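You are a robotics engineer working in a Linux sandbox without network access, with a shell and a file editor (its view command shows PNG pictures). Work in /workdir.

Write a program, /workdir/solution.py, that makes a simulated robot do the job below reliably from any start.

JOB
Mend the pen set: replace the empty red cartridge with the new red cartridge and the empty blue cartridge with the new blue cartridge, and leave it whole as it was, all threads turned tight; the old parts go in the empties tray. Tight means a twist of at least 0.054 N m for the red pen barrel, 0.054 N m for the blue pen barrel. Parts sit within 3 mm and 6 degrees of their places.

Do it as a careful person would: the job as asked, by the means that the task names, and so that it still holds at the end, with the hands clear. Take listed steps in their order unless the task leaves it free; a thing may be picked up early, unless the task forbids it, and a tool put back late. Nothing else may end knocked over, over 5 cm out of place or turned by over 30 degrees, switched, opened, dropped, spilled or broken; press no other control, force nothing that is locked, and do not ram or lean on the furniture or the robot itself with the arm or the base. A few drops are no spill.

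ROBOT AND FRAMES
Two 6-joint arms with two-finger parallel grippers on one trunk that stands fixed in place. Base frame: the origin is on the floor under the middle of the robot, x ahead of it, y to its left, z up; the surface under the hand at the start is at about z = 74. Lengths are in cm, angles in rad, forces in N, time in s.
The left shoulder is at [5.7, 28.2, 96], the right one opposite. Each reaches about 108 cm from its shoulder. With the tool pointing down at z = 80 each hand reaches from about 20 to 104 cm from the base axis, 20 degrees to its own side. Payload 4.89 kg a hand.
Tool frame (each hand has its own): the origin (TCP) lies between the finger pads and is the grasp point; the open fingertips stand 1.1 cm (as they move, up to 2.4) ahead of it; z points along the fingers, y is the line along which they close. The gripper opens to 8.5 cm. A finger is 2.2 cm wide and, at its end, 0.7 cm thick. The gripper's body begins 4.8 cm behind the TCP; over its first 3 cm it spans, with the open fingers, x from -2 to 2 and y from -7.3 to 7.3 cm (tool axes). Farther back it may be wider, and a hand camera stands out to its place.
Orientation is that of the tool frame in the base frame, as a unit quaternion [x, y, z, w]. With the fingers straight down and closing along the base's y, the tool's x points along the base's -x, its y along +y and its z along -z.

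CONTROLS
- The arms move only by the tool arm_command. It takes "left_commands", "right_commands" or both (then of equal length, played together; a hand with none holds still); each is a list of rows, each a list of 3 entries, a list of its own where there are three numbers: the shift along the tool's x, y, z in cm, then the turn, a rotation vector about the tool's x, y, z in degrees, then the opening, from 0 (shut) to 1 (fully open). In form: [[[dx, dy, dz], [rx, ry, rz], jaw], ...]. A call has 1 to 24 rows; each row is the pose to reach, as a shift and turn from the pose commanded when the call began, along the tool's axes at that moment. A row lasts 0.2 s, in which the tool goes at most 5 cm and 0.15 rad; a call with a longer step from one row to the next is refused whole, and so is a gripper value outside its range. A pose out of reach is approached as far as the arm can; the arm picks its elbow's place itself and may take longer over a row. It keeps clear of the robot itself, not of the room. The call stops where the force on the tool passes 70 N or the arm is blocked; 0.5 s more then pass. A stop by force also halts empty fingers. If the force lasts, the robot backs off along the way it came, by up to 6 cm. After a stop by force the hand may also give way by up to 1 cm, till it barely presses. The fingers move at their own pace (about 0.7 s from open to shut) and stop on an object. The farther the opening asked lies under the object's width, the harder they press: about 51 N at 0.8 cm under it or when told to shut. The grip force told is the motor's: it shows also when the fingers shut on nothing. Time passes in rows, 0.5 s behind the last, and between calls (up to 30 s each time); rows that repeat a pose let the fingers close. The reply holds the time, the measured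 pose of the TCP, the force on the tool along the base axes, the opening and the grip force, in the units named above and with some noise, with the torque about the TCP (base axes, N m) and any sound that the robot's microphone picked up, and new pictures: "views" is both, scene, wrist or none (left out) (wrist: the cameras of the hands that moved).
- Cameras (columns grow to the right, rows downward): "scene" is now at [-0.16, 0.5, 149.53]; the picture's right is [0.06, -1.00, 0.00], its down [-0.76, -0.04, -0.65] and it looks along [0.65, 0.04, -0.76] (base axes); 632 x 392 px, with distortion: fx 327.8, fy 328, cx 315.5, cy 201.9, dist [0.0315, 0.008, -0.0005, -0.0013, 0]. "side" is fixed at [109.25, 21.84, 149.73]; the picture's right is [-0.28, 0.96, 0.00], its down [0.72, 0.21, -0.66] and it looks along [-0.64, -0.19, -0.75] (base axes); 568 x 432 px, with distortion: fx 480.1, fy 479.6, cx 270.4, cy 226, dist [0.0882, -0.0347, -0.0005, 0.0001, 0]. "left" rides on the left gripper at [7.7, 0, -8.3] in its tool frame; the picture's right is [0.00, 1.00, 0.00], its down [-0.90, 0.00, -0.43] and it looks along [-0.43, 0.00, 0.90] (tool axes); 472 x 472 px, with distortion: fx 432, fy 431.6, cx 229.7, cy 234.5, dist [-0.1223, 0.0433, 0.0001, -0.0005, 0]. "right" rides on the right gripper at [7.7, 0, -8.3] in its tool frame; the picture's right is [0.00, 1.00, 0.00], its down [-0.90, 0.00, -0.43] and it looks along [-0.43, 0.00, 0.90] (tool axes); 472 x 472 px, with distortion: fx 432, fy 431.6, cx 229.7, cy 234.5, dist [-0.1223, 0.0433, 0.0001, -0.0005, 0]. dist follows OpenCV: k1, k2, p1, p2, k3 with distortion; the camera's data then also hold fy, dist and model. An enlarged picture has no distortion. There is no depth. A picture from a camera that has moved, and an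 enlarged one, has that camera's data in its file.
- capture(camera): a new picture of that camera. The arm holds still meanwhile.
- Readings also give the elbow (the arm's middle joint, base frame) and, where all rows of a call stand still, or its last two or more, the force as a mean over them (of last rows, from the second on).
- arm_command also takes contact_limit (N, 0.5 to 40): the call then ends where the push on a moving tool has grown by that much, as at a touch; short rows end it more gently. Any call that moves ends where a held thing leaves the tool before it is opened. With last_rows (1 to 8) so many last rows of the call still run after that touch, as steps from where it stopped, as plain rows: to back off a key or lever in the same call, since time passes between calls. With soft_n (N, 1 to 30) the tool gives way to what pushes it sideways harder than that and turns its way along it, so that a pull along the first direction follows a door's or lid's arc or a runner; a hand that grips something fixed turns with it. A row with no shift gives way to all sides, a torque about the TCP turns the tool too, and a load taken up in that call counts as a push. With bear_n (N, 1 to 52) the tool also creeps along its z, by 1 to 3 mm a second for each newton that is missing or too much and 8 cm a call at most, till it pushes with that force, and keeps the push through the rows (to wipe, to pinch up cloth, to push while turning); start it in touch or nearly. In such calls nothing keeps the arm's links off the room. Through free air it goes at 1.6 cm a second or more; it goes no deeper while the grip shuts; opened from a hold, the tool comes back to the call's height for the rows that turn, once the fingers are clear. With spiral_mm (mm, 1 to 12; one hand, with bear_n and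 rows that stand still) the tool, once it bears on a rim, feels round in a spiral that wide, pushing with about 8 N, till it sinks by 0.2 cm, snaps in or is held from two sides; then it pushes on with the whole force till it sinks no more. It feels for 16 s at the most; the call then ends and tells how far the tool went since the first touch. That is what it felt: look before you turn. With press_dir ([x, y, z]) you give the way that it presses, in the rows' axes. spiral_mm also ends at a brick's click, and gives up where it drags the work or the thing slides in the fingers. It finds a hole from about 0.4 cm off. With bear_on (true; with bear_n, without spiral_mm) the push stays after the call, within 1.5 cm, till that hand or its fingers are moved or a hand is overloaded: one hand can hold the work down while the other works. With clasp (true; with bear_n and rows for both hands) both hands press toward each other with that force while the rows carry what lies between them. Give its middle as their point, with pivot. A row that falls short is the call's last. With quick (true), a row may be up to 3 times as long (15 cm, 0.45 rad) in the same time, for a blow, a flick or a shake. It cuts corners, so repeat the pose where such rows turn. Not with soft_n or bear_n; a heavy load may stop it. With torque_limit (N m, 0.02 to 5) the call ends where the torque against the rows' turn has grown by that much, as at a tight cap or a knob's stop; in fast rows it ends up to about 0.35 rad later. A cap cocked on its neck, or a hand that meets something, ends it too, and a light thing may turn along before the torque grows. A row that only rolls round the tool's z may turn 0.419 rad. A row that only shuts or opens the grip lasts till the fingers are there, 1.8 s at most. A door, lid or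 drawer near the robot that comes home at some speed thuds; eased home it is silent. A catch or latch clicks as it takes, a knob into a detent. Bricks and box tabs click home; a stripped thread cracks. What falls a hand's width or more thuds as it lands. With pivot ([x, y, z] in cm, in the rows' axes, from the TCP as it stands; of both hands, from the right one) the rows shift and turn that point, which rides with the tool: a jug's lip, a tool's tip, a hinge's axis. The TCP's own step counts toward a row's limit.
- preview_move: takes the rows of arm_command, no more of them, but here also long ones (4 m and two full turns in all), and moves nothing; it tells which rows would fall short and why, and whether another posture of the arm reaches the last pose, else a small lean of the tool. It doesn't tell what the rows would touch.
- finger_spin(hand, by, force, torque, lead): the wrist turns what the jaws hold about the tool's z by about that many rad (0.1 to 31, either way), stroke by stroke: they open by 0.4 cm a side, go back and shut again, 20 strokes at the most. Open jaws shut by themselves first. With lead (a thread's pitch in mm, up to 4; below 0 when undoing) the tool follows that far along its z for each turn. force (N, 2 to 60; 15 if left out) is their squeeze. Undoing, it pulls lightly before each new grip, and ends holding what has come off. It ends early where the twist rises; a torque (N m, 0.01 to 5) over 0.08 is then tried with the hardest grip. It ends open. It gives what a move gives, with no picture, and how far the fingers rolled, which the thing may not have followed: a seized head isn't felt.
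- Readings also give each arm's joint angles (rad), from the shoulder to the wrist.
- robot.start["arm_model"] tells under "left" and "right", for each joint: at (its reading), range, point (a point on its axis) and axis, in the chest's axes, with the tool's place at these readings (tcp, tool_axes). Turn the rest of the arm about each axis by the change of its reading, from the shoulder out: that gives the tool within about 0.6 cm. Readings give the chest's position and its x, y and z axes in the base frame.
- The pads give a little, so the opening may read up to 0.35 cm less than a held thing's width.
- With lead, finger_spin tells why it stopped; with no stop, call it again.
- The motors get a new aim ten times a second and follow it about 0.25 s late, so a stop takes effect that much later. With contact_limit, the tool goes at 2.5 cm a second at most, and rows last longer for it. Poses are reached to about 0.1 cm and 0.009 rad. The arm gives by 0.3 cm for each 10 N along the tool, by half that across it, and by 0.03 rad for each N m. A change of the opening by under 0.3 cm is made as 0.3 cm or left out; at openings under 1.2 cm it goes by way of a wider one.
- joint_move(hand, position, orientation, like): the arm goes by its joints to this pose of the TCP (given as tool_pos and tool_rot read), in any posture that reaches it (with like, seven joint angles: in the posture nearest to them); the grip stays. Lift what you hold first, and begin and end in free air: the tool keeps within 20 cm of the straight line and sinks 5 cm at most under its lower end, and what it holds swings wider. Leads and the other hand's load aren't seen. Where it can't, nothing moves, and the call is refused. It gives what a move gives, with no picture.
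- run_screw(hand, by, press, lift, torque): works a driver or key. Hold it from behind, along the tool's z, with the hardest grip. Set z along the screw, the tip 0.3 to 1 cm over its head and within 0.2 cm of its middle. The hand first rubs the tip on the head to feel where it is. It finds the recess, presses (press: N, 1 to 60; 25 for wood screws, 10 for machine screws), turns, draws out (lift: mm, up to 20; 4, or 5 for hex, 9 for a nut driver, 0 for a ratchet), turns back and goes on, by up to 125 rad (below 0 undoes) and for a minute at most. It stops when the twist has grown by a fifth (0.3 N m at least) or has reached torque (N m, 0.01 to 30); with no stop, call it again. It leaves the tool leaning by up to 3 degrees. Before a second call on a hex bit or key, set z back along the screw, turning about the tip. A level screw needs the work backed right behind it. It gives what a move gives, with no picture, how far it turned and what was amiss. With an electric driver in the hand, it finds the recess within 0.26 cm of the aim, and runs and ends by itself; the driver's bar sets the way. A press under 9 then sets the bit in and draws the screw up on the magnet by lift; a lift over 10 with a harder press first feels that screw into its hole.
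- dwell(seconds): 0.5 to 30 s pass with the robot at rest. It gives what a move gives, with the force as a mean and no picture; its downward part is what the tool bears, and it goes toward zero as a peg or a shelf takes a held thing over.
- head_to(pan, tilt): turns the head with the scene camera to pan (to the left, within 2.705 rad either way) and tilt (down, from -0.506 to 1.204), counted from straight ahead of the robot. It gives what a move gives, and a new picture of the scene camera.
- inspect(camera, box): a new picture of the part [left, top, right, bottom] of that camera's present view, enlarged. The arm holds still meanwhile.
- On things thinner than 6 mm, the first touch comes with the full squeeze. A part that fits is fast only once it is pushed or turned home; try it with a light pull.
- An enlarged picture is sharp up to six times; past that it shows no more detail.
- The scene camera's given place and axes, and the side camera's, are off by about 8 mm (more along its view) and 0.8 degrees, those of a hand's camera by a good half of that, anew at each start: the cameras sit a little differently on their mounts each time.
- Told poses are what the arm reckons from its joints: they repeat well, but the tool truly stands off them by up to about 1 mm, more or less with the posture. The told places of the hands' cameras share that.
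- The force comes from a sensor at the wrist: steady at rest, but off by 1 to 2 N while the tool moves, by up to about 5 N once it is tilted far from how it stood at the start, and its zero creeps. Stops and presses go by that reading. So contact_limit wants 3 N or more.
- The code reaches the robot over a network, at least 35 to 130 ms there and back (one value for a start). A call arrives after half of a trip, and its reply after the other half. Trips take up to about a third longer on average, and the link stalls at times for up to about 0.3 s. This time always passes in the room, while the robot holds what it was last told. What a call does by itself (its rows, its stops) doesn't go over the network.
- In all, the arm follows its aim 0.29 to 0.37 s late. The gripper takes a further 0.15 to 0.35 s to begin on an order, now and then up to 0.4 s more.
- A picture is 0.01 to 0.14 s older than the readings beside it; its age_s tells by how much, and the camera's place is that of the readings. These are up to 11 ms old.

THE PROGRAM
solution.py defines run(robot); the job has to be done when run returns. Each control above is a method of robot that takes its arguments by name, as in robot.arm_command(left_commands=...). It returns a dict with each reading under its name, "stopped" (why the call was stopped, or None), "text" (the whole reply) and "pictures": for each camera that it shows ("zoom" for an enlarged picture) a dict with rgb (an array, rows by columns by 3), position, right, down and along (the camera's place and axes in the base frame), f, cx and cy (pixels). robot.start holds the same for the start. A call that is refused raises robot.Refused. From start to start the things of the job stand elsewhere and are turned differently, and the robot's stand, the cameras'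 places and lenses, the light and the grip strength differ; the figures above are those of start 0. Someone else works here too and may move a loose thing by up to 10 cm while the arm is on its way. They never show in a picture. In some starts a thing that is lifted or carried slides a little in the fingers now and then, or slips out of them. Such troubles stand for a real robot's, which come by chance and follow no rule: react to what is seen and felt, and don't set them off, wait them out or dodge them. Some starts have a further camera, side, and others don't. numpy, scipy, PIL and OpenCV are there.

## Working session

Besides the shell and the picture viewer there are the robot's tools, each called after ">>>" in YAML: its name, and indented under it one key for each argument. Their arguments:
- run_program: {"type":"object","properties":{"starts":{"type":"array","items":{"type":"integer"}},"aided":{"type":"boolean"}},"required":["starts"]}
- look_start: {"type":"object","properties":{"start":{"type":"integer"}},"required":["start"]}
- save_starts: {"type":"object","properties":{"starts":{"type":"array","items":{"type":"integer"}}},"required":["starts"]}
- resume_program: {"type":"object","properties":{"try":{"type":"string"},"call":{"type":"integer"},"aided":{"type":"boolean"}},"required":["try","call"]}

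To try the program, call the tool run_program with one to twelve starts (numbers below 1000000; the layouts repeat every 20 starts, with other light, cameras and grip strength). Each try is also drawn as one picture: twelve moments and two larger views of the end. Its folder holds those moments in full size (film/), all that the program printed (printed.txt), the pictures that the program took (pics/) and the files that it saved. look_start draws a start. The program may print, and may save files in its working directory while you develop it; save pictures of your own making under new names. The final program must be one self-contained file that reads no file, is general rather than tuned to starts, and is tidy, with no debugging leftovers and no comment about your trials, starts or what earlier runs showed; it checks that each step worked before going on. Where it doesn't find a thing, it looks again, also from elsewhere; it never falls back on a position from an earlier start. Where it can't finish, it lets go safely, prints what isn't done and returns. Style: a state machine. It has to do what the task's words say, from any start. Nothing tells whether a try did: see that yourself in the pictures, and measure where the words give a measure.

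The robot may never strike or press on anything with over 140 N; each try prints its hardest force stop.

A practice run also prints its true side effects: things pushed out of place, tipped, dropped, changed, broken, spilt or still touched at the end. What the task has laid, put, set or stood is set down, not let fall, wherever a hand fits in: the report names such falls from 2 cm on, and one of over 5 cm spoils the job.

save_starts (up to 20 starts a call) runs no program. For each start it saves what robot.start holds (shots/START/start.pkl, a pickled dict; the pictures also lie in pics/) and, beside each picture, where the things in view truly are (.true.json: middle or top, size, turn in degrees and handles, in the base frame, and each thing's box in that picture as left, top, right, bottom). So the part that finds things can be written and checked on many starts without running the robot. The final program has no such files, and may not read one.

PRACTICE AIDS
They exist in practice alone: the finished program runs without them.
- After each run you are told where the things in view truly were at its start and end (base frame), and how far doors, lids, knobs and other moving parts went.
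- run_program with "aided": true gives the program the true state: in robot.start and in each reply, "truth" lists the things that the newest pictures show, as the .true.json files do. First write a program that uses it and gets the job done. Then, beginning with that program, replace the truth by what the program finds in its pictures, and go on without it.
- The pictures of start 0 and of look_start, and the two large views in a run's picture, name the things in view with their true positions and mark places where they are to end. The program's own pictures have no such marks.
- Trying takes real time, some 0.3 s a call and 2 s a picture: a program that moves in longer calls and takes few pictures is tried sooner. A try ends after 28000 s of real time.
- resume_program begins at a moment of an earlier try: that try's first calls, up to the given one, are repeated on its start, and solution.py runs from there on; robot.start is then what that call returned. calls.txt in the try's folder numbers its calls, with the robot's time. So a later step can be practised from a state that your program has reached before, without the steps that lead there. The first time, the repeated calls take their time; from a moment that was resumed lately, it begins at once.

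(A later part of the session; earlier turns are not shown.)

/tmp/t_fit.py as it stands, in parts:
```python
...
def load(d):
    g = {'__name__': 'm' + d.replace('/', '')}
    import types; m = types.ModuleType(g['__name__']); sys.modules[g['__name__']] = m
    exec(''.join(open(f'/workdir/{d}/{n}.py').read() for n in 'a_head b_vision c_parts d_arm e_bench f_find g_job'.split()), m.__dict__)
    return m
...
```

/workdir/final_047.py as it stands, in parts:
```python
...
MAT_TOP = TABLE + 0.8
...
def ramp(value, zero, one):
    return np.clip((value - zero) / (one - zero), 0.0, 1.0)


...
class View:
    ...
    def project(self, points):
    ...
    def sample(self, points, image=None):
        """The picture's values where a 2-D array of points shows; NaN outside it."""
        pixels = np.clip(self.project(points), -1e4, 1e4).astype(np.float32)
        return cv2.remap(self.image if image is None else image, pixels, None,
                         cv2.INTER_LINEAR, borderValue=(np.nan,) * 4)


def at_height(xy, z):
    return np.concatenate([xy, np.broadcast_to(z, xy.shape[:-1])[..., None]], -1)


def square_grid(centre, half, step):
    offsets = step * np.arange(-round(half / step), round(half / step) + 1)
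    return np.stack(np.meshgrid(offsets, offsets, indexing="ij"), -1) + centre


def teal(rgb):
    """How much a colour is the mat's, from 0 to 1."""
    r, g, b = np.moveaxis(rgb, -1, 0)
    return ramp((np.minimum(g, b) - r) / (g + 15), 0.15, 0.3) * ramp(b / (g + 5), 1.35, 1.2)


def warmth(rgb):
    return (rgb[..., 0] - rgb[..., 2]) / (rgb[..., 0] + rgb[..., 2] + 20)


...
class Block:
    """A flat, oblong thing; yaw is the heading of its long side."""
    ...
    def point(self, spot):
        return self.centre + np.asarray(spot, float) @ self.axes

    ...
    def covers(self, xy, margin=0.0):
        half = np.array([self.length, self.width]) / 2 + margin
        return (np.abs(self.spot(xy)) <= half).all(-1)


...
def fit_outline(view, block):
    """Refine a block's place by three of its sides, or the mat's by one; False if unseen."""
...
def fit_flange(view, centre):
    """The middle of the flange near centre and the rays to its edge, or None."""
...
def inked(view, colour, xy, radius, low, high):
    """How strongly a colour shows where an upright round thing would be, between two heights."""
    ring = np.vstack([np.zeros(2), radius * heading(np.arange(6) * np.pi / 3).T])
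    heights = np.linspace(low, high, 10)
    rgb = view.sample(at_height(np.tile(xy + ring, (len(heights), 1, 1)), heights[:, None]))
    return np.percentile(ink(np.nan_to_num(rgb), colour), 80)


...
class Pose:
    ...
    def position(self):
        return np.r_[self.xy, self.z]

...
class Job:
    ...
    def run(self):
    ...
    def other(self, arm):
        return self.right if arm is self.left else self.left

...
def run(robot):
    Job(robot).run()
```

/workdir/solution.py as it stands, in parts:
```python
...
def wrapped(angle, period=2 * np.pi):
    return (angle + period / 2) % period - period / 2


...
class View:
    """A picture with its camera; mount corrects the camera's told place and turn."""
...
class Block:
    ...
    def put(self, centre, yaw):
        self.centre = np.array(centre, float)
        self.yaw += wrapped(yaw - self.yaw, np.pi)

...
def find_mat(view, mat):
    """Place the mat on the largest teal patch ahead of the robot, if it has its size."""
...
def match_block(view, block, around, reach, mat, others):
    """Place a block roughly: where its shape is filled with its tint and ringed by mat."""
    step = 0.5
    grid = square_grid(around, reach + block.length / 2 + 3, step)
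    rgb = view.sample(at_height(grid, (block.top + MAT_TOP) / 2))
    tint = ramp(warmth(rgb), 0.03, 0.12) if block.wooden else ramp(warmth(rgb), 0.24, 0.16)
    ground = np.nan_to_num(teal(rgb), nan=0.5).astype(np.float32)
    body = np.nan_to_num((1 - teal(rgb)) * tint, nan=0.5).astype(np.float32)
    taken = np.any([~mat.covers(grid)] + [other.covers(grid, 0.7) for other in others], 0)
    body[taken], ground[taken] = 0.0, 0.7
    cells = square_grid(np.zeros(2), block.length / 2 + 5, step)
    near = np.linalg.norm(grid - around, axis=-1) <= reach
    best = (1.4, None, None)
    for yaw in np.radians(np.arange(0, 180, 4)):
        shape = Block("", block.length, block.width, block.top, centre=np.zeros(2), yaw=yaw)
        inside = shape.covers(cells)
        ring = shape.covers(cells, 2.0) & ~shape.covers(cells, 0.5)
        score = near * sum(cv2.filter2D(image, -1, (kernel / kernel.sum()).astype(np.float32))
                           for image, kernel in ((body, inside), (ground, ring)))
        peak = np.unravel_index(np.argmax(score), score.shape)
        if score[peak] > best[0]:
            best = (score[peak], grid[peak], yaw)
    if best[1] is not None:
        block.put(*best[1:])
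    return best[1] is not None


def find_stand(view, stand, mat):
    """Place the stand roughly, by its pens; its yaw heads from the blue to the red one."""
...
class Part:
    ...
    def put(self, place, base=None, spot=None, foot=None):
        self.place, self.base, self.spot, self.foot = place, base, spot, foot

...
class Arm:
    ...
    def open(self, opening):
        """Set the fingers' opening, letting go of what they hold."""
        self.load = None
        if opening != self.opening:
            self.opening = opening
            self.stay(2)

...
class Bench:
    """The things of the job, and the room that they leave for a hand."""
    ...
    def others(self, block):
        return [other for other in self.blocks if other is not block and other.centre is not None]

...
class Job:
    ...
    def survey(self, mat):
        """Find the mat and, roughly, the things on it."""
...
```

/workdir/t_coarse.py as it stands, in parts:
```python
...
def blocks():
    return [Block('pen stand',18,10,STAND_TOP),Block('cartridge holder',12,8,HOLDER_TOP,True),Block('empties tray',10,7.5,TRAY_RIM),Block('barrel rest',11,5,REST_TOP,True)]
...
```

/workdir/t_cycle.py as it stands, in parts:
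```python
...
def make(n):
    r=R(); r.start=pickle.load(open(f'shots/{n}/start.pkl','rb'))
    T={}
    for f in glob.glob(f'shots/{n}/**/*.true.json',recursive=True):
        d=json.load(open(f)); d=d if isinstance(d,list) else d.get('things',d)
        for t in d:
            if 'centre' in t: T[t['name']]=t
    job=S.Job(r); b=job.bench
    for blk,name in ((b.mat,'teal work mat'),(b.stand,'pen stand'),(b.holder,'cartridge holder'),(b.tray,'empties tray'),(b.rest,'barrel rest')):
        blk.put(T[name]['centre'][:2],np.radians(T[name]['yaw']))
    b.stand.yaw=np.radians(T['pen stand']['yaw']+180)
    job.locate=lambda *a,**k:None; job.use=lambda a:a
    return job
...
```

>>> save_starts:
  starts: [6060,6061,6062,6063,6064,6065,6066,6067,6068,6069,6070,6071,6072,6073,6074,6075,6076,6077,6078,6079]

```text
shots/6060: start.pkl, pics/000_scene.true.json, pics/000_right.true.json, pics/000_left.true.json, pics/000_side.true.json
shots/6061: start.pkl, pics/000_scene.true.json, pics/000_right.true.json, pics/000_left.true.json, pics/000_side.true.json
shots/6062: start.pkl, pics/000_scene.true.json, pics/000_right.true.json, pics/000_left.true.json, pics/000_side.true.json
shots/6063: start.pkl, pics/000_scene.true.json, pics/000_right.true.json, pics/000_left.true.json, pics/000_side.true.json
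shots/6064: start.pkl, pics/000_scene.true.json, pics/000_right.true.json, pics/000_left.true.json, pics/000_side.true.json
shots/6065: start.pkl, pics/000_scene.true.json, pics/000_right.true.json, pics/000_left.true.json, pics/000_side.true.json
shots/6066: start.pkl, pics/000_scene.true.json, pics/000_right.true.json, pics/000_left.true.json, pics/000_side.true.json
shots/6067: start.pkl, pics/000_scene.true.json, pics/000_right.true.json, pics/000_left.true.json, pics/000_side.true.json
shots/6068: start.pkl, pics/000_scene.true.json, pics/000_right.true.json, pics/000_left.true.json, pics/000_side.true.json
shots/6069: start.pkl, pics/000_scene.true.json, pics/000_right.true.json, pics/000_left.true.json, pics/000_side.true.json
shots/6070: start.pkl, pics/000_scene.true.json, pics/000_right.true.json, pics/000_left.true.json, pics/000_side.true.json
shots/6071: start.pkl, pics/000_scene.true.json, pics/000_right.true.json, pics/000_left.true.json, pics/000_side.true.json
shots/6072: start.pkl, pics/000_scene.true.json, pics/000_right.true.json, pics/000_left.true.json, pics/000_side.true.json
shots/6073: start.pkl, pics/000_scene.true.json, pics/000_right.true.json, pics/000_left.true.json, pics/000_side.true.json
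shots/6074: start.pkl, pics/000_scene.true.json, pics/000_right.true.json, pics/000_left.true.json, pics/000_side.true.json
shots/6075: start.pkl, pics/000_scene.true.json, pics/000_right.true.json, pics/000_left.true.json, pics/000_side.true.json
shots/6076: start.pkl, pics/000_scene.true.json, pics/000_right.true.json, pics/000_left.true.json, pics/000_side.true.json
shots/6077: start.pkl, pics/000_scene.true.json, pics/000_right.true.json, pics/000_left.true.json, pics/000_side.true.json
shots/6078: start.pkl, pics/000_scene.true.json, pics/000_right.true.json, pics/000_left.true.json, pics/000_side.true.json
shots/6079: start.pkl, pics/000_scene.true.json, pics/000_right.true.json, pics/000_left.true.json, pics/000_side.true.json
```

>>> save_starts:
  starts: [6080,6081,6082,6083,6084,6085,6086,6087,6088,6089,6090,6091,6092,6093,6094,6095,6096,6097,6098,6099]

```text
shots/6080: start.pkl, pics/000_scene.true.json, pics/000_right.true.json, pics/000_left.true.json, pics/000_side.true.json
shots/6081: start.pkl, pics/000_scene.true.json, pics/000_right.true.json, pics/000_left.true.json, pics/000_side.true.json
shots/6082: start.pkl, pics/000_scene.true.json, pics/000_right.true.json, pics/000_left.true.json, pics/000_side.true.json
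shots/6083: start.pkl, pics/000_scene.true.json, pics/000_right.true.json, pics/000_left.true.json, pics/000_side.true.json
shots/6084: start.pkl, pics/000_scene.true.json, pics/000_right.true.json, pics/000_left.true.json, pics/000_side.true.json
shots/6085: start.pkl, pics/000_scene.true.json, pics/000_right.true.json, pics/000_left.true.json, pics/000_side.true.json
shots/6086: start.pkl, pics/000_scene.true.json, pics/000_right.true.json, pics/000_left.true.json, pics/000_side.true.json
shots/6087: start.pkl, pics/000_scene.true.json, pics/000_right.true.json, pics/000_left.true.json, pics/000_side.true.json
shots/6088: start.pkl, pics/000_scene.true.json, pics/000_right.true.json, pics/000_left.true.json, pics/000_side.true.json
shots/6089: start.pkl, pics/000_scene.true.json, pics/000_right.true.json, pics/000_left.true.json, pics/000_side.true.json
shots/6090: start.pkl, pics/000_scene.true.json, pics/000_right.true.json, pics/000_left.true.json, pics/000_side.true.json
shots/6091: start.pkl, pics/000_scene.true.json, pics/000_right.true.json, pics/000_left.true.json, pics/000_side.true.json
shots/6092: start.pkl, pics/000_scene.true.json, pics/000_right.true.json, pics/000_left.true.json, pics/000_side.true.json
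shots/6093: start.pkl, pics/000_scene.true.json, pics/000_right.true.json, pics/000_left.true.json, pics/000_side.true.json
shots/6094: start.pkl, pics/000_scene.true.json, pics/000_right.true.json, pics/000_left.true.json, pics/000_side.true.json
shots/6095: start.pkl, pics/000_scene.true.json, pics/000_right.true.json, pics/000_left.true.json, pics/000_side.true.json
shots/6096: start.pkl, pics/000_scene.true.json, pics/000_right.true.json, pics/000_left.true.json, pics/000_side.true.json
shots/6097: start.pkl, pics/000_scene.true.json, pics/000_right.true.json, pics/000_left.true.json, pics/000_side.true.json
shots/6098: start.pkl, pics/000_scene.true.json, pics/000_right.true.json, pics/000_left.true.json, pics/000_side.true.json
shots/6099: start.pkl, pics/000_scene.true.json, pics/000_right.true.json, pics/000_left.true.json, pics/000_side.true.json
```

```bash
cd /workdir; nproc; ls shots | wc -l; ls runs | wc -l; ls src; grep -n "match_block\|find_mat\|find_stand\|teal(" src/*.py
```

```text
2
120
188
a_head.py
b_vision.py
c_parts.py
d_arm.py
e_bench.py
f_find.py
g_job.py
src/b_vision.py:51:def teal(rgb):
src/b_vision.py:125:def find_mat(view, mat):
src/b_vision.py:129:    mask = (teal(np.nan_to_num(view.sample(at_height(grid, MAT_TOP)))) > 0.5) & (grid[..., 0] < 110)
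src/b_vision.py:141:def match_block(view, block, around, reach, mat, others):
src/b_vision.py:147:    ground = np.nan_to_num(teal(rgb), nan=0.5).astype(np.float32)
src/b_vision.py:148:    body = np.nan_to_num((1 - teal(rgb)) * tint, nan=0.5).astype(np.float32)
src/b_vision.py:168:def find_stand(view, stand, mat):
src/b_vision.py:201:    index, fine = strongest_edges(outward * (teal(rgb) + (rgb @ [-2, 1, 1]) / 200), margin)
src/b_vision.py:204:    found = (np.isfinite(rgb).all((1, 2)) & (teal(beside(rgb, index, gap)) > 0.7)
src/b_vision.py:205:             & (teal(beside(rgb, index, -gap)) < 0.5) & ((behind & (teal(rgb) > 0.7)).sum(1) < 4))
src/g_job.py:156:            if find_mat(view, mat) and find_stand(view, bench.stand, mat) and all(
src/g_job.py:157:                    match_block(view, block, mat.centre, mat.length / 2, mat, bench.others(block))
src/g_job.py:172:            if not sightings and not match_block(view, stand, stand.centre, 13.0, bench.mat, []):
src/g_job.py:206:                match_block(view, block, block.centre, 13.0, bench.mat, bench.others(block))
src/g_job.py:209:                any(match_block(view, block, bench.mat.centre, bench.mat.length / 2, bench.mat,
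```

```bash
cd /workdir && cp -r src src_bak7 && cat > t_survall.py <<'EOF'
"""python3 t_survall.py file.py [stress] : the survey on every saved head picture"""
import sys, glob, json, os, numpy as np, cv2, time
from PIL import Image
import importlib.util
from multiprocessing import Pool
cv2.setNumThreads(1)
spec = importlib.util.spec_from_file_location('s', sys.argv[1]); m = importlib.util.module_from_spec(spec); sys.modules['s'] = m; spec.loader.exec_module(m)
STRESS = int(sys.argv[2]) if len(sys.argv) > 2 else 0
def truth(s):
    th = {}
    for f in glob.glob(f'shots/{s}/pics/*.true.json'):
        for t in json.load(open(f))['things']:
            if 'centre' in t: th[t['name']] = t
    return th
def view(f, s=0):
    p = json.load(open(f[:-4] + '.json')); rgb = np.array(Image.open(f).convert('RGB'))
    if STRESS:
        rng = np.random.default_rng(s + 1000 * STRESS)
        x = cv2.GaussianBlur(rgb.astype(np.float32), (0, 0), rng.uniform(0.3, 0.8))
        w = rng.uniform(-0.06, 0.06); x = x * np.array([1 + w, 1 + rng.uniform(-0.02, 0.02), 1 - w]) * rng.uniform(0.8, 1.2)
        rgb = np.clip(x + rng.normal(0, 2, x.shape), 0, 255).astype(np.uint8)
    p['rgb'] = rgb; return m.View(p)
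cases = {int(d.split('/')[1]): d + '/pics/000_scene.png' for d in glob.glob('shots/*')}
for d in glob.glob('runs/*_start*'):
    s = int(d.split('_start')[1].split('_')[0])
    if s not in cases and os.path.exists(d + '/pics/000_scene.png') and json.load(open(d + '/pics/000_scene.json')).get('time_s', 0) < 1: cases[s] = d + '/pics/000_scene.png'
def one(s):
    T = truth(s if os.path.exists(f'shots/{s}') else s % 20); v = view(cases[s], s); b = m.Bench()
    if hasattr(b, 'survey'): ok = b.survey(v)
    else: ok = m.find_mat(v, b.mat) and m.find_stand(v, b.stand, b.mat) and all(m.match_block(v, k, b.mat.centre, 32, b.mat, b.others(k)) for k in b.blocks[1:])
    out = []
    for k in b.blocks:
        t = T[k.name]
        out.append([np.nan] * 4 if k.centre is None else [*(k.centre - t['centre'][:2]), np.degrees(m.wrapped(k.yaw - np.radians(t['yaw']), np.pi)), getattr(k, 'score', 0)])
    return s, ok, np.array(out)
if __name__ == '__main__':
    t0 = time.time(); R = Pool(2).map(one, sorted(cases)); E = []
    for s, ok, e in R:
        rel = np.linalg.norm(e[1:, :2] - np.median(e[:, :2], 0), axis=1)
        bad = not ok or rel.max() > 2 or np.abs(e[:, 2]).max() > 15
        if bad: print(s, ok, ' | '.join('%5.1f %5.1f %4.0f %.2f' % tuple(r) for r in e))
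        else: E.append(np.c_[np.linalg.norm(e[:, :2] - e[0, :2], axis=1), np.abs(e[:, 2]), e[:, 3]])
    E = np.array(E); print(len(R), 'cases', len(E), 'good', '%.0f s' % (time.time() - t0))
    for i, n in enumerate(('stand', 'holder', 'tray', 'rest')):
        print(n, 'off', np.percentile(E[:, i, 0], (50, 95, 100)).round(2), 'yaw', np.percentile(E[:, i, 1], (50, 95, 100)).round(1), 'score', np.percentile(E[:, i, 2], (0, 5, 50)).round(2))
EOF
python3 - <<'EOF'
import re
s=open('/workdir/solution.py').read()
s=s.replace("    if best[1] is not None:\n        block.put(*best[1:])","    block.score = best[0]\n    if best[1] is not None:\n        block.put(*best[1:])")
open('/tmp/old.py','w').write(s)
EOF
cat runs/047_start5212/pics/000_scene.json | head -c 600; echo; OMP_NUM_THREADS=1 python3 t_survall.py /tmp/old.py
```

```text
{"position": [0.12, -1.47, 150.12], "right": [-0.167, -0.986, 0.0], "down": [-0.7012, 0.1188, -0.703], "along": [0.6932, -0.1174, -0.7111], "f": 245.3, "cx": 315.5, "cy": 201.9, "fy": 245.4, "dist": [0.0315, 0.008, -0.0005, -0.0013, 0], "model": "radial", "age_s": 0.043}multiprocessing.pool.RemoteTraceback: 
"""
Traceback (most recent call last):
  File "/workdir/t_survall.py", line 33, in one
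    t = T[k.name]
        ~^^^^^^^^
KeyError: 'cartridge holder'
"""

The above exception was the direct cause of the following exception:

Traceback (most recent call last):
  File "/workdir/t_survall.py", line 37, in <module>
    t0 = time.time(); R = Pool(2).map(one, sorted(cases)); E = []
                          ~~~~~~~~~~~^^^^^^^^^^^^^^^^^^^^
KeyError: 'cartridge holder'
```

```bash
cd /workdir && python3 - <<'EOF'
import glob, json, numpy as np
def truth(s):
    th = {}
    for f in glob.glob(f'shots/{s}/pics/*.true.json'):
        for t in json.load(open(f))['things']:
            if 'centre' in t: th[t['name']] = t
    return th
for s in range(6000, 6100):
    a, b = truth(s), truth(s % 20)
    for n in ('pen stand', 'cartridge holder', 'empties tray', 'barrel rest'):
        if n not in a: print(s, 'no', n, end='; ')
        elif np.abs(np.array(a[n]['centre']) - b[n]['centre']).max() > 0.15: print(s, n, a[n]['centre'], b[n]['centre'])
EOF
sed -i "s/T = truth(s if os.path.exists(f'shots\/{s}') else s % 20)/T = truth(s % 20)/" t_survall.py; OMP_NUM_THREADS=1 python3 t_survall.py /tmp/old.py
```

```text
6003 no cartridge holder; 6083 no barrel rest; 5212 True  -1.8   0.9   -4 0.00 |  -0.9  -2.3   81 1.57 |  -1.9   0.8    1 1.63 |  -4.9 -35.9   81 1.63
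209 cases 208 good 49 s
stand off [0. 0. 0.] yaw [1.4 4.1 5.6] score [0. 0. 0.]
holder off [0.7  1.22 1.86] yaw [1. 3. 6.] score [1.61 1.65 1.76]
tray off [1.   1.53 1.96] yaw [2. 5. 7.] score [1.72 1.78 1.89]
rest off [0.65 1.23 1.59] yaw [1. 5. 7.] score [1.49 1.67 1.84]
```

```bash
cd /workdir && cat > /tmp/variants.py <<'EOF'
import re, sys
s = open('/workdir/final_047.py').read()
a, b = s.index('def match_block'), s.index('def find_stand')
body = '''def match_block(view, block, around, reach, mat, others):
    step, middle = 0.5, (block.top + MAT_TOP) / 2
    grid = square_grid(around, reach + block.length / 2 + 3, step)
    rgb = view.sample(at_height(grid, middle))
    tint = ramp(warmth(rgb), 0.03, 0.12) if block.wooden else ramp(warmth(rgb), 0.24, 0.16)
    ground = teal(rgb)
    if HALF:
        r, g, b = np.moveaxis(rgb, -1, 0)
        q = np.nan_to_num((np.minimum(g, b) - r) / (g + 15)).astype(np.float32)
        k = np.ones((9, 9), np.uint8)
        half = (cv2.erode(q, k) + cv2.dilate(q, k)) / 2
        ground = np.maximum(ground, ramp(q - half, -0.05, 0.1) * (cv2.dilate(np.nan_to_num(ground).astype(np.float32), k)))
    body = np.nan_to_num((1 - ground) * tint, nan=0.5).astype(np.float32)
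    ground = np.nan_to_num(ground, nan=0.5).astype(np.float32)
    taken = np.any([~mat.covers(grid)] + [other.covers(grid, 0.7) for other in others], 0)
    body[taken], ground[taken] = 0.0, 0.7
    cells = square_grid(np.zeros(2), block.length / 2 + 5, step)
    near = np.linalg.norm(grid - around, axis=-1) <= reach
    lean = SWEEP * (block.top - middle) * (around - view.position[:2]) / (view.position[2] - middle)
    best = (1.4, None, None); allb = []
    for yaw in np.radians(np.arange(0, 180, 4)):
        shape = Block("", block.length, block.width, block.top, centre=np.zeros(2), yaw=yaw)
        inside, inner, outer = (shape.covers(cells + lean, margin) | shape.covers(cells - lean, margin) for margin in (0.0, 0.5, 2.0))
        ring = outer & ~inner
        score = near * sum(w * cv2.filter2D(image, -1, (kernel / kernel.sum()).astype(np.float32))
                           for image, kernel, w in ((body, inside, WEIGHT), (ground, ring, 2 - WEIGHT)))
        peak = np.unravel_index(np.argmax(score), score.shape); allb.append((yaw, score))
        if score[peak] > best[0]:
            best = (score[peak], grid[peak], yaw)
    if best[1] is not None:
        block.put(*best[1:])
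        far = np.linalg.norm(grid - best[1], axis=-1) > 3
        block.score = best[0] if not MARGIN else best[0] - max((sc if abs(wrapped(y - best[2], np.pi)) > 0.6 else sc * far).max() for y, sc in allb)
    return best[1] is not None


'''
for name, cfg in dict(v0=(0, 0, 1.0), v1=(0, 1, 1.0), v2=(1, 0, 1.0), v3=(1, 1, 1.0), v4=(0, 1, 1.3), v5=(1, 1, 1.2)).items():
    open(f'/tmp/{name}.py', 'w').write(s[:a] + 'import os\nMARGIN = int(os.environ.get("MARGIN", 1))\nHALF, SWEEP, WEIGHT = %r\n' % (cfg,) + body + s[b:])
EOF
python3 /tmp/variants.py; for v in v0 v1 v2 v3 v4 v5; do echo == $v; OMP_NUM_THREADS=1 python3 t_survall.py /tmp/$v.py | grep -v "^stand"; done
```

```text
== v0
5212 True  -1.8   0.9   -4 0.00 |  -0.9  -2.3   81 0.02 |  -1.9   0.8    1 0.10 |  -4.9 -35.9   81 0.08
209 cases 208 good 50 s
holder off [0.7  1.22 1.86] yaw [1. 3. 6.] score [0.01 0.07 0.18]
tray off [1.   1.53 1.96] yaw [2. 5. 7.] score [0.07 0.14 0.22]
rest off [0.65 1.23 1.59] yaw [1. 5. 7.] score [0.19 0.31 0.37]
== v1
209 cases 209 good 52 s
holder off [0.65 1.24 1.69] yaw [2.  3.6 6. ] score [0.09 0.26 0.31]
tray off [0.53 1.26 1.55] yaw [ 2.  7. 11.] score [0.03 0.08 0.18]
rest off [0.77 1.34 1.75] yaw [1. 4. 7.] score [0.17 0.29 0.35]
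== v2
209 cases 209 good 52 s
holder off [0.58 1.16 1.59] yaw [1. 3. 4.] score [0.03 0.14 0.22]
tray off [0.99 1.5  1.77] yaw [2. 5. 7.] score [0.11 0.16 0.22]
rest off [0.58 1.15 1.65] yaw [3. 7. 8.] score [0.19 0.28 0.34]
== v3
209 cases 209 good 53 s
holder off [0.59 1.15 1.59] yaw [2. 5. 7.] score [0.1  0.15 0.25]
tray off [0.52 1.12 1.48] yaw [ 2.  6. 11.] score [0.03 0.08 0.21]
rest off [0.78 1.38 1.89] yaw [2. 4. 6.] score [0.14 0.25 0.32]
== v4
135 False  -3.7  -1.0    2 0.00 |  -3.0  -0.7    6 0.20 |  -3.8  -1.7   -2 0.02 |   nan   nan  nan nan
6063 False  -2.1  -0.1    0 0.00 |  -0.8   0.0   -2 0.24 |  -0.7   0.1   11 0.06 |   nan   nan  nan nan
209 cases 207 good 54 s
holder off [0.65 1.21 1.59] yaw [2. 4. 6.] score [0.16 0.26 0.3 ]
tray off [0.66 1.26 2.04] yaw [ 2.  7. 15.] score [0.05 0.08 0.15]
rest off [0.69 1.33 1.84] yaw [2. 4. 6.] score [0.18 0.3  0.37]
== v5
135 False  -3.7  -1.0    2 0.00 |  -3.5  -0.7    6 0.17 |  -3.8  -1.7   -2 0.01 |   nan   nan  nan nan
209 cases 208 good 54 s
holder off [0.59 1.12 1.59] yaw [2. 5. 7.] score [0.11 0.15 0.25]
tray off [0.54 1.17 1.55] yaw [ 2.   5.6 15. ] score [0.04 0.08 0.19]
rest off [0.72 1.38 1.89] yaw [2. 4. 6.] score [0.14 0.26 0.33]
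```

```bash
cd /workdir && sed -i 's/lean = SWEEP \*/lean = SWEEP[block.wooden] */; s/dict(v0=.*items()/dict(v0=(0, (0, 0), 1.0), v1=(0, (0, 1), 1.0), v2=(0, (0.5, 1), 1.0), v3=(1, (0, 1), 1.0), v4=(1, (0.5, 1), 1.0)).items()/' /tmp/variants.py && python3 /tmp/variants.py; for v in v0 v1 v2 v3 v4; do echo == $v; OMP_NUM_THREADS=1 python3 t_survall.py /tmp/$v.py 1 | grep -v "^stand" | tail -14; done
```

```text
== v0
104 False   1.6  -1.5    0 0.00 |   1.9  -1.7    0 0.23 |   3.1  -1.1   -4 0.25 |   nan   nan  nan nan
3007 True  -0.3  -0.2    4 0.00 |   0.0  -2.4   81 0.01 |  -0.4   0.2   -7 0.10 |   0.1  -0.4   -3 0.15
5212 False   nan   nan  nan nan |   nan   nan  nan nan |   nan   nan  nan nan |   nan   nan  nan nan
6067 False   0.0  -0.7   -4 0.00 |   1.0  -0.8   -3 0.24 |   1.6  -0.6    1 0.24 |   nan   nan  nan nan
209 cases 205 good 53 s
holder off [0.69 1.33 1.65] yaw [1.  3.8 6. ] score [0.   0.04 0.17]
tray off [0.96 1.55 1.96] yaw [2. 5. 8.] score [0.08 0.13 0.21]
rest off [0.63 1.15 1.81] yaw [1.  5.8 7. ] score [0.2  0.29 0.37]
== v1
104 False   1.6  -1.5    0 0.00 |   1.9  -2.2    0 0.28 |   3.1  -1.1   -4 0.25 |   nan   nan  nan nan
5212 False   nan   nan  nan nan |   nan   nan  nan nan |   nan   nan  nan nan |   nan   nan  nan nan
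6067 False   0.0  -0.7   -4 0.00 |   1.0  -0.8   -3 0.24 |   1.6  -0.6    1 0.24 |   nan   nan  nan nan
209 cases 206 good 54 s
holder off [0.63 1.23 1.53] yaw [2.  3.8 6. ] score [0.19 0.25 0.31]
tray off [0.96 1.55 1.96] yaw [2.  5.7 8. ] score [0.08 0.13 0.21]
rest off [0.73 1.34 1.68] yaw [2. 4. 6.] score [0.19 0.28 0.35]
== v2
104 False   1.6  -1.5    0 0.00 |   1.9  -2.2    0 0.28 |   3.1  -1.1   -4 0.26 |   nan   nan  nan nan
5212 False   nan   nan  nan nan |   nan   nan  nan nan |   nan   nan  nan nan |   nan   nan  nan nan
6067 False   0.0  -0.7   -4 0.00 |   1.0  -0.8   -3 0.24 |   1.6  -0.6    1 0.26 |   nan   nan  nan nan
209 cases 206 good 53 s
holder off [0.63 1.23 1.53] yaw [2.  3.8 6. ] score [0.19 0.25 0.31]
tray off [0.78 1.32 1.63] yaw [ 2.  5. 11.] score [0.09 0.14 0.24]
rest off [0.73 1.34 1.68] yaw [2. 4. 6.] score [0.19 0.28 0.35]
== v3
104 False   1.6  -1.5    0 0.00 |   1.9  -1.7    4 0.25 |   3.6  -1.1    0 0.23 |   nan   nan  nan nan
5212 False   nan   nan  nan nan |   nan   nan  nan nan |   nan   nan  nan nan |   nan   nan  nan nan
6067 False   0.0  -0.7   -4 0.00 |   0.5  -0.8    1 0.23 |   1.6  -0.6    1 0.24 |   nan   nan  nan nan
209 cases 206 good 54 s
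holder off [0.58 1.19 1.28] yaw [2. 4. 7.] score [0.13 0.19 0.27]
tray off [0.97 1.51 1.77] yaw [2. 5. 7.] score [0.12 0.16 0.22]
rest off [0.75 1.42 1.81] yaw [2. 4. 6.] score [0.12 0.23 0.32]
== v4
104 False   1.6  -1.5    0 0.00 |   1.9  -1.7    4 0.25 |   3.1  -1.1   -4 0.26 |   nan   nan  nan nan
5212 False   nan   nan  nan nan |   nan   nan  nan nan |   nan   nan  nan nan |   nan   nan  nan nan
6067 False   0.0  -0.7   -4 0.00 |   0.5  -0.8    1 0.23 |   1.6  -0.6    1 0.26 |   nan   nan  nan nan
209 cases 206 good 54 s
holder off [0.58 1.19 1.28] yaw [2. 4. 7.] score [0.13 0.19 0.27]
tray off [0.77 1.41 1.63] yaw [1. 4. 7.] score [0.08 0.16 0.26]
rest off [0.75 1.39 1.81] yaw [2. 4. 6.] score [0.15 0.24 0.32]
```

```bash
cd /workdir && cat > t_col.py <<'EOF'
import sys, glob, json, os, numpy as np, cv2, pickle
from PIL import Image
sys.argv = ['x', 'final_047.py']
exec(open('t_survall.py').read().split("def one(s)")[0])
rows = []
for s, f in sorted(cases.items()):
    T = truth(s % 20)
    for cam in ('scene', 'left', 'right'):
        g = f.replace('scene', cam)
        if not os.path.exists(g): continue
        v = view(g); d = {}
        for n, z in (('teal work mat', 74.8), ('pen stand', 77), ('cartridge holder', 76.5), ('barrel rest', 75.6), ('empties tray', 76.5)):
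            t = T[n]; a = np.radians(t['yaw']); U, V = np.meshgrid(np.linspace(-.35, .35, 25) * t['size'][0], np.linspace(-.25, .25, 9) * t['size'][1])
            if 'mat' in n: U, V = np.meshgrid(np.linspace(-.45, .45, 60) * t['size'][0], np.linspace(-.42, .42, 25) * t['size'][1])
            P = np.stack([t['centre'][0] + U * np.cos(a) - V * np.sin(a), t['centre'][1] + U * np.sin(a) + V * np.cos(a), 0 * U + z], -1)
            c = v.sample(P).reshape(-1, 3); c = c[~np.isnan(c).any(1)]
            if 'mat' in n: c = c[(c[:, 1] > 1.15 * c[:, 0]) & (c[:, 1] > 35)]
            else: c = c[c.max(1) > 45]
            if len(c) > 120: d[n] = np.median(c, 0)
        rows.append((s, cam, d))
pickle.dump(rows, open('/tmp/col.pkl', 'wb'))
f = lambda x: np.percentile(x, [0, 1, 5, 50, 95, 99, 100]).round(2)
for scene in (True, False):
    for n in ('teal work mat', 'pen stand', 'cartridge holder', 'barrel rest', 'empties tray'):
        c = np.array([d[n] for s, cam, d in rows if (cam == 'scene') == scene and n in d]); r, g, b = c.T
        print('scene' if scene else 'hand', n, len(c), '\n   G', f(g), 'warm', f((r - b) / (r + b + 20)))
        if 'mat' in n: print('   teal', f((np.minimum(g, b) - r) / (g + 15)), 'b/g', f(b / (g + 5)))
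for s, cam, d in rows:
    if s in (5212, 104, 6067, 135) and cam == 'scene': print(s, {k: v.round().tolist() for k, v in d.items()})
EOF
python3 t_col.py
```

```text
scene teal work mat 209 
   G [ 79.12  82.09  86.38 102.9  127.31 145.46 148.5 ] warm [-0.49 -0.47 -0.46 -0.38 -0.29 -0.25 -0.21]
   teal [0.3  0.35 0.42 0.51 0.58 0.58 0.59] b/g [0.84 0.87 0.9  0.97 1.05 1.07 1.09]
scene pen stand 209 
   G [140.25 141.68 151.96 184.58 220.98 235.74 254.12] warm [-0.03 -0.01  0.01  0.07  0.13  0.15  0.16]
scene cartridge holder 209 
   G [133.84 136.07 145.96 169.57 197.17 206.5  238.52] warm [0.1  0.18 0.21 0.26 0.31 0.34 0.37]
scene barrel rest 209 
   G [ 50.41  54.12  65.47  92.16 117.71 130.66 154.37] warm [-0.47 -0.3  -0.08  0.22  0.35  0.38  0.41]
scene empties tray 209 
   G [ 65.79  99.23 108.94 157.27 206.05 218.02 225.59] warm [-0.2  -0.08 -0.04  0.02  0.07  0.1   0.14]
hand teal work mat 418 
   G [ 65.7   72.16  79.68 103.68 129.7  137.78 142.35] warm [-0.54 -0.51 -0.47 -0.38 -0.29 -0.26 -0.23]
   teal [0.34 0.38 0.42 0.52 0.59 0.62 0.64] b/g [0.85 0.88 0.9  0.97 1.05 1.07 1.09]
hand pen stand 141 
   G [122.73 130.99 141.4  175.52 204.01 210.78 228.37] warm [-0.01 -0.    0.01  0.07  0.12  0.15  0.23]
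hand cartridge holder 209 
   G [125.2  130.56 144.69 174.47 199.52 206.92 218.22] warm [0.18 0.19 0.23 0.27 0.32 0.33 0.35]
hand barrel rest 209 
   G [ 42.75  44.53  50.97  73.44 102.31 124.14 136.51] warm [0.19 0.22 0.26 0.37 0.5  0.53 0.58]
hand empties tray 193 
   G [117.8  132.93 146.53 189.78 241.4  246.87 252.88] warm [-0.08 -0.07 -0.05  0.01  0.06  0.08  0.09]
104 {'teal work mat': [36.0, 98.0, 107.0], 'pen stand': [188.0, 186.0, 184.0], 'cartridge holder': [192.0, 161.0, 124.0], 'barrel rest': [58.0, 75.0, 73.0], 'empties tray': [146.0, 152.0, 160.0]}
135 {'teal work mat': [29.0, 94.0, 104.0], 'pen stand': [157.0, 166.0, 165.0], 'cartridge holder': [138.0, 141.0, 112.0], 'barrel rest': [29.0, 89.0, 99.0], 'empties tray': [45.0, 66.0, 72.0]}
5212 {'teal work mat': [71.0, 123.0, 113.0], 'pen stand': [250.0, 213.0, 178.0], 'cartridge holder': [254.0, 192.0, 127.0], 'barrel rest': [158.0, 123.0, 93.0], 'empties tray': [188.0, 158.0, 140.0]}
6067 {'teal work mat': [53.0, 118.0, 132.0], 'pen stand': [209.0, 208.0, 207.0], 'cartridge holder': [224.0, 191.0, 152.0], 'barrel rest': [144.0, 119.0, 107.0], 'empties tray': [188.0, 194.0, 206.0]}
```

```bash
cd /workdir && cat > t_cast.py <<'EOF'
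"""python3 t_cast.py file.py : hand-camera fits on recorded pictures pushed to extreme casts"""
import sys, glob, json, os, numpy as np, cv2, time
from PIL import Image
import importlib.util
from multiprocessing import Pool
from collections import defaultdict
cv2.setNumThreads(1)
spec = importlib.util.spec_from_file_location('s', sys.argv[1]); m = importlib.util.module_from_spec(spec); sys.modules['s'] = m; spec.loader.exec_module(m)
def truth(s):
    th = {}
    for f in glob.glob(f'shots/{s}/pics/*.true.json'):
        for t in json.load(open(f))['things']:
            if 'centre' in t: th[t['name']] = t
    return th
def load(f):
    p = json.load(open(f[:-4] + '.json')); p['rgb'] = np.array(Image.open(f).convert('RGB')); return p
def cast(x, t):
    x = x.astype(np.float32) * np.array([1 + 0.17 * t, 1, 1 - 0.1 * t], np.float32)
    grey = x @ np.array([0.3, 0.59, 0.11], np.float32)
    return np.clip(grey[..., None] + (x - grey[..., None]) * (1 - 0.15 * max(t, 0)), 0, 255)
q = lambda c: (min(c[1], c[2]) - c[0]) / (c[1] + 15)
MODES = ('plain', 'warm.30', 'warm.26', 'cool1.10', 'cool1.14')
def one(run):
    s = int(run.split('_start')[1]); T = truth(s % 20); out = []
    for cam in ('left', 'right'):
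        fs = sorted(glob.glob(f'{run}/pics/*_{cam}.png'))[1:]
        first = load(fs[0]); x = first['rgb'].reshape(-1, 3).astype(np.float32); mat = np.median(x[(m.teal(x) > 0.9) & (x[:, 1] > 40)], 0)
        ts = np.linspace(-3, 3, 601); cs = [cast(mat, t) for t in ts]
        pick = lambda f, v: ts[np.argmin([abs(f(c) - v) + 10 * (t * sign < -0.5) for t, c in zip(ts, cs)])]
        sign = 1; tt = [0, pick(q, 0.30), pick(q, 0.26)]; sign = -1; tt += [pick(lambda c: c[2] / (c[1] + 5), v) for v in (1.10, 1.14)]
        gains = [m.white_balance(m.View(dict(first, rgb=cast(first['rgb'], t)))) if hasattr(m, 'white_balance') else 1 for t in tt]
        for f in fs[1:]:
            p = load(f); v0 = m.View(p); b = m.Bench()
            if v0.position[2] > 104: continue
            for k in b.blocks: k.put(T[k.name]['centre'][:2], np.radians(T[k.name]['yaw']))
            k = min(b.blocks, key=lambda k: np.linalg.norm(v0.project(np.r_[k.centre, k.top]) - (232, 190)))
            res = []
            for t, gain in zip(tt, gains):
                v = m.View(dict(p, rgb=cast(p['rgb'], t) * gain)); kk = m.replace(k)
                ok = m.fit_outline(v, kk); r = [ok, *kk.centre]
                if k is b.stand:
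                    fl = [m.fit_flange(v, kk.point((side * 4.2, 0))) for side in (1, -1)]
                    r += [[None if a is None else a[0] for a in fl]]
                elif k is b.holder:
                    r += [[sorted(m.inked(v, c, kk.point(h), 0.22, m.HOLE_FLOOR + 1.9, m.HOLE_FLOOR + 3.8) for h in m.HOLES)[-2:] for c in ('red', 'blue')]]
                res.append(r)
            out.append((s, f, k.name, res))
    return out
if __name__ == '__main__':
    R = sum(Pool(2).map(one, [r for r in sorted(glob.glob('runs/04[67]_*')) if '5212' not in r]), [])
    for name in ('pen stand', 'cartridge holder', 'empties tray', 'barrel rest'):
        rs = [r[3] for r in R if r[2] == name]
        print(name, len(rs))
        for i, mode in enumerate(MODES):
            both = [r for r in rs if r[0][0] and r[i][0]]
            line = '  %-9s outline ok %3d  shift %s' % (mode, sum(r[i][0] for r in rs), np.percentile([np.hypot(r[i][1] - r[0][1], r[i][2] - r[0][2]) for r in both], (50, 95, 100)).round(3))
            if name == 'pen stand':
                d = [np.linalg.norm(r[i][3][j] - r[0][3][j]) for r in rs for j in (0, 1) if r[i][3][j] is not None and r[0][3][j] is not None]
                line += '  flanges %d shift %s' % (sum(a is not None for r in rs for a in r[i][3]), np.percentile(d, (50, 95, 100)).round(3))
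            if name == 'cartridge holder':
                a = np.array([r[i][3] for r in rs]); have = np.array([r[0][3] for r in rs])[..., 1] > 0.3
                line += '  ' + ' '.join('%s best>=%.2f second<=%.2f' % (c, a[have[:, j], j, 1].min(), a[have[:, j], j, 0].max()) for j, c in enumerate(('red', 'blue')))
            print(line)
EOF
time OMP_NUM_THREADS=1 python3 t_cast.py final_047.py
```

```text
pen stand 419
  plain     outline ok 419  shift [0. 0. 0.]  flanges 838 shift [0. 0. 0.]
  warm.30   outline ok 418  shift [0.015 0.058 0.291]  flanges 552 shift [0.02  0.058 0.143]
  warm.26   outline ok 378  shift [0.021 0.124 1.087]  flanges 348 shift [0.023 0.062 0.147]
  cool1.10  outline ok 211  shift [0.017 0.069 0.193]  flanges 808 shift [0.03  0.053 0.078]
  cool1.14  outline ok 157  shift [0.023 0.083 0.196]  flanges 791 shift [0.036 0.058 0.165]
cartridge holder 50
  plain     outline ok  50  shift [0. 0. 0.]  red best>=0.30 second<=0.22 blue best>=0.32 second<=0.16
  warm.30   outline ok  50  shift [0.016 0.032 0.056]  red best>=0.35 second<=0.27 blue best>=0.14 second<=0.00
  warm.26   outline ok  28  shift [0.037 0.081 0.1  ]  red best>=-0.02 second<=0.27 blue best>=-1.04 second<=-0.03
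  cool1.10  outline ok  50  shift [0.008 0.034 0.041]  red best>=0.14 second<=0.02 blue best>=0.40 second<=0.17
  cool1.14  outline ok  50  shift [0.015 0.055 0.075]  red best>=0.07 second<=-0.03 blue best>=0.41 second<=0.19
empties tray 87
  plain     outline ok  87  shift [0. 0. 0.]
  warm.30   outline ok  85  shift [0.014 0.291 1.036]
  warm.26   outline ok  66  shift [0.021 0.361 1.012]
  cool1.10  outline ok  47  shift [0.028 0.131 0.28 ]
  cool1.14  outline ok  32  shift [0.059 0.298 0.359]
barrel rest 78
  plain     outline ok  78  shift [0. 0. 0.]
  warm.30   outline ok  78  shift [0.011 0.072 0.229]
  warm.26   outline ok  77  shift [0.018 0.125 0.256]
  cool1.10  outline ok  78  shift [0.012 0.102 0.325]
  cool1.14  outline ok  78  shift [0.016 0.154 0.326]
real	0m49.221s
user	1m31.587s
sys	0m2.898s
```

```bash
cd /workdir && cat > t_wb.py <<'EOF'
import pickle, numpy as np
rows = pickle.load(open('/tmp/col.pkl', 'rb'))
N = ('teal work mat', 'pen stand', 'cartridge holder', 'barrel rest', 'empties tray')
f = lambda x: np.percentile(x, [0, 2, 50, 98, 100]).round(2)
for scene in (True, False):
    D = [d for s, cam, d in rows if (cam == 'scene') == scene and 'pen stand' in d and d['pen stand'].max() < 252 and (not scene or all(n in d for n in N))]
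    ref = {n: np.median([d[n] / d[n][1] for d in D if n in d], 0) for n in N}
    print('scene' if scene else 'hand', len(D), {n: v.round(3).tolist() for n, v in ref.items()})
    for name, gain in (('none', lambda d: 1), ('stand', lambda d: ref[N[1]] / (d[N[1]] / d[N[1]][1])),
                       ('mat', lambda d: (ref[N[0]] / (d[N[0]] / d[N[0]][1])) ** np.array([0.35, 1, 1]))):
        c = {n: np.array([d[n] * gain(d) for d in D if n in d]) for n in N}
        w = lambda c: (c[:, 0] - c[:, 2]) / (c[:, 0] + c[:, 2] + 20)
        q = lambda c: (c[:, 1:].min(1) - c[:, 0]) / (c[:, 1] + 15)
        print(' ', name, 'mat q', f(q(c[N[0]])), 'b/g', f(c[N[0]][:, 2] / (c[N[0]][:, 1] + 5)), '\n      warm: stand', f(w(c[N[1]])), 'holder', f(w(c[N[2]])), 'tray', f(w(c[N[4]])), 'tray q', f(q(c[N[4]])))
EOF
python3 t_wb.py
```

```text
scene 207 {'teal work mat': [0.40299999713897705, 1.0, 1.0130000114440918], 'pen stand': [1.0499999523162842, 1.0, 0.9160000085830688], 'cartridge holder': [1.2400000095367432, 1.0, 0.699999988079071], 'barrel rest': [1.2730000019073486, 1.0, 0.7689999938011169], 'empties tray': [1.0089999437332153, 1.0, 0.9769999980926514]}
  none mat q [0.3  0.39 0.51 0.58 0.59] b/g [0.84 0.87 0.97 1.06 1.09] 
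      warm: stand [-0.03 -0.01  0.07  0.14  0.16] holder [0.1  0.19 0.26 0.33 0.37] tray [-0.2  -0.06  0.02  0.1   0.14] tray q [-0.28 -0.19 -0.03  0.08  0.26]
  stand mat q [0.43 0.44 0.52 0.57 0.58] b/g [0.93 0.94 0.97 0.99 1.  ] 
      warm: stand [0.06 0.06 0.06 0.07 0.07] holder [0.18 0.23 0.26 0.3  0.3 ] tray [-0.13 -0.02  0.01  0.04  0.05] tray q [-0.1  -0.07 -0.03  0.03  0.2 ]
  mat mat q [0.44 0.47 0.52 0.56 0.57] b/g [0.95 0.96 0.97 0.98 0.98] 
      warm: stand [0.01 0.02 0.06 0.1  0.13] holder [0.17 0.21 0.27 0.31 0.34] tray [-0.13 -0.04  0.01  0.05  0.08] tray q [-0.16 -0.1  -0.03  0.08  0.21]
hand 141 {'teal work mat': [0.3880000114440918, 1.0, 1.0140000581741333], 'pen stand': [1.0520000457763672, 1.0, 0.9139999747276306], 'cartridge holder': [1.2669999599456787, 1.0, 0.6840000152587891], 'barrel rest': [1.437000036239624, 1.0, 0.6050000190734863], 'empties tray': [1.003000020980835, 1.0, 0.9850000143051147]}
  none mat q [0.37 0.4  0.52 0.6  0.64] b/g [0.85 0.89 0.96 1.05 1.06] 
      warm: stand [-0.01 -0.    0.07  0.14  0.23] holder [0.2  0.23 0.28 0.34 0.35] tray [-0.07 -0.05  0.01  0.07  0.09] tray q [-0.17 -0.14 -0.03  0.06  0.08]
  stand mat q [0.45 0.45 0.53 0.59 0.63] b/g [0.93 0.94 0.97 0.99 1.3 ] 
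      warm: stand [0.06 0.07 0.07 0.07 0.07] holder [0.26 0.26 0.28 0.3  0.3 ] tray [-0.15 -0.01  0.01  0.03  0.03] tray q [-0.06 -0.06 -0.03  0.02  0.05]
  mat mat q [0.47 0.48 0.53 0.58 0.6 ] b/g [0.95 0.95 0.97 0.98 0.98] 
      warm: stand [0.01 0.02 0.07 0.12 0.2 ] holder [0.22 0.22 0.28 0.31 0.32] tray [-0.03 -0.03  0.02  0.06  0.08] tray q [-0.17 -0.12 -0.04  0.05  0.06]
```

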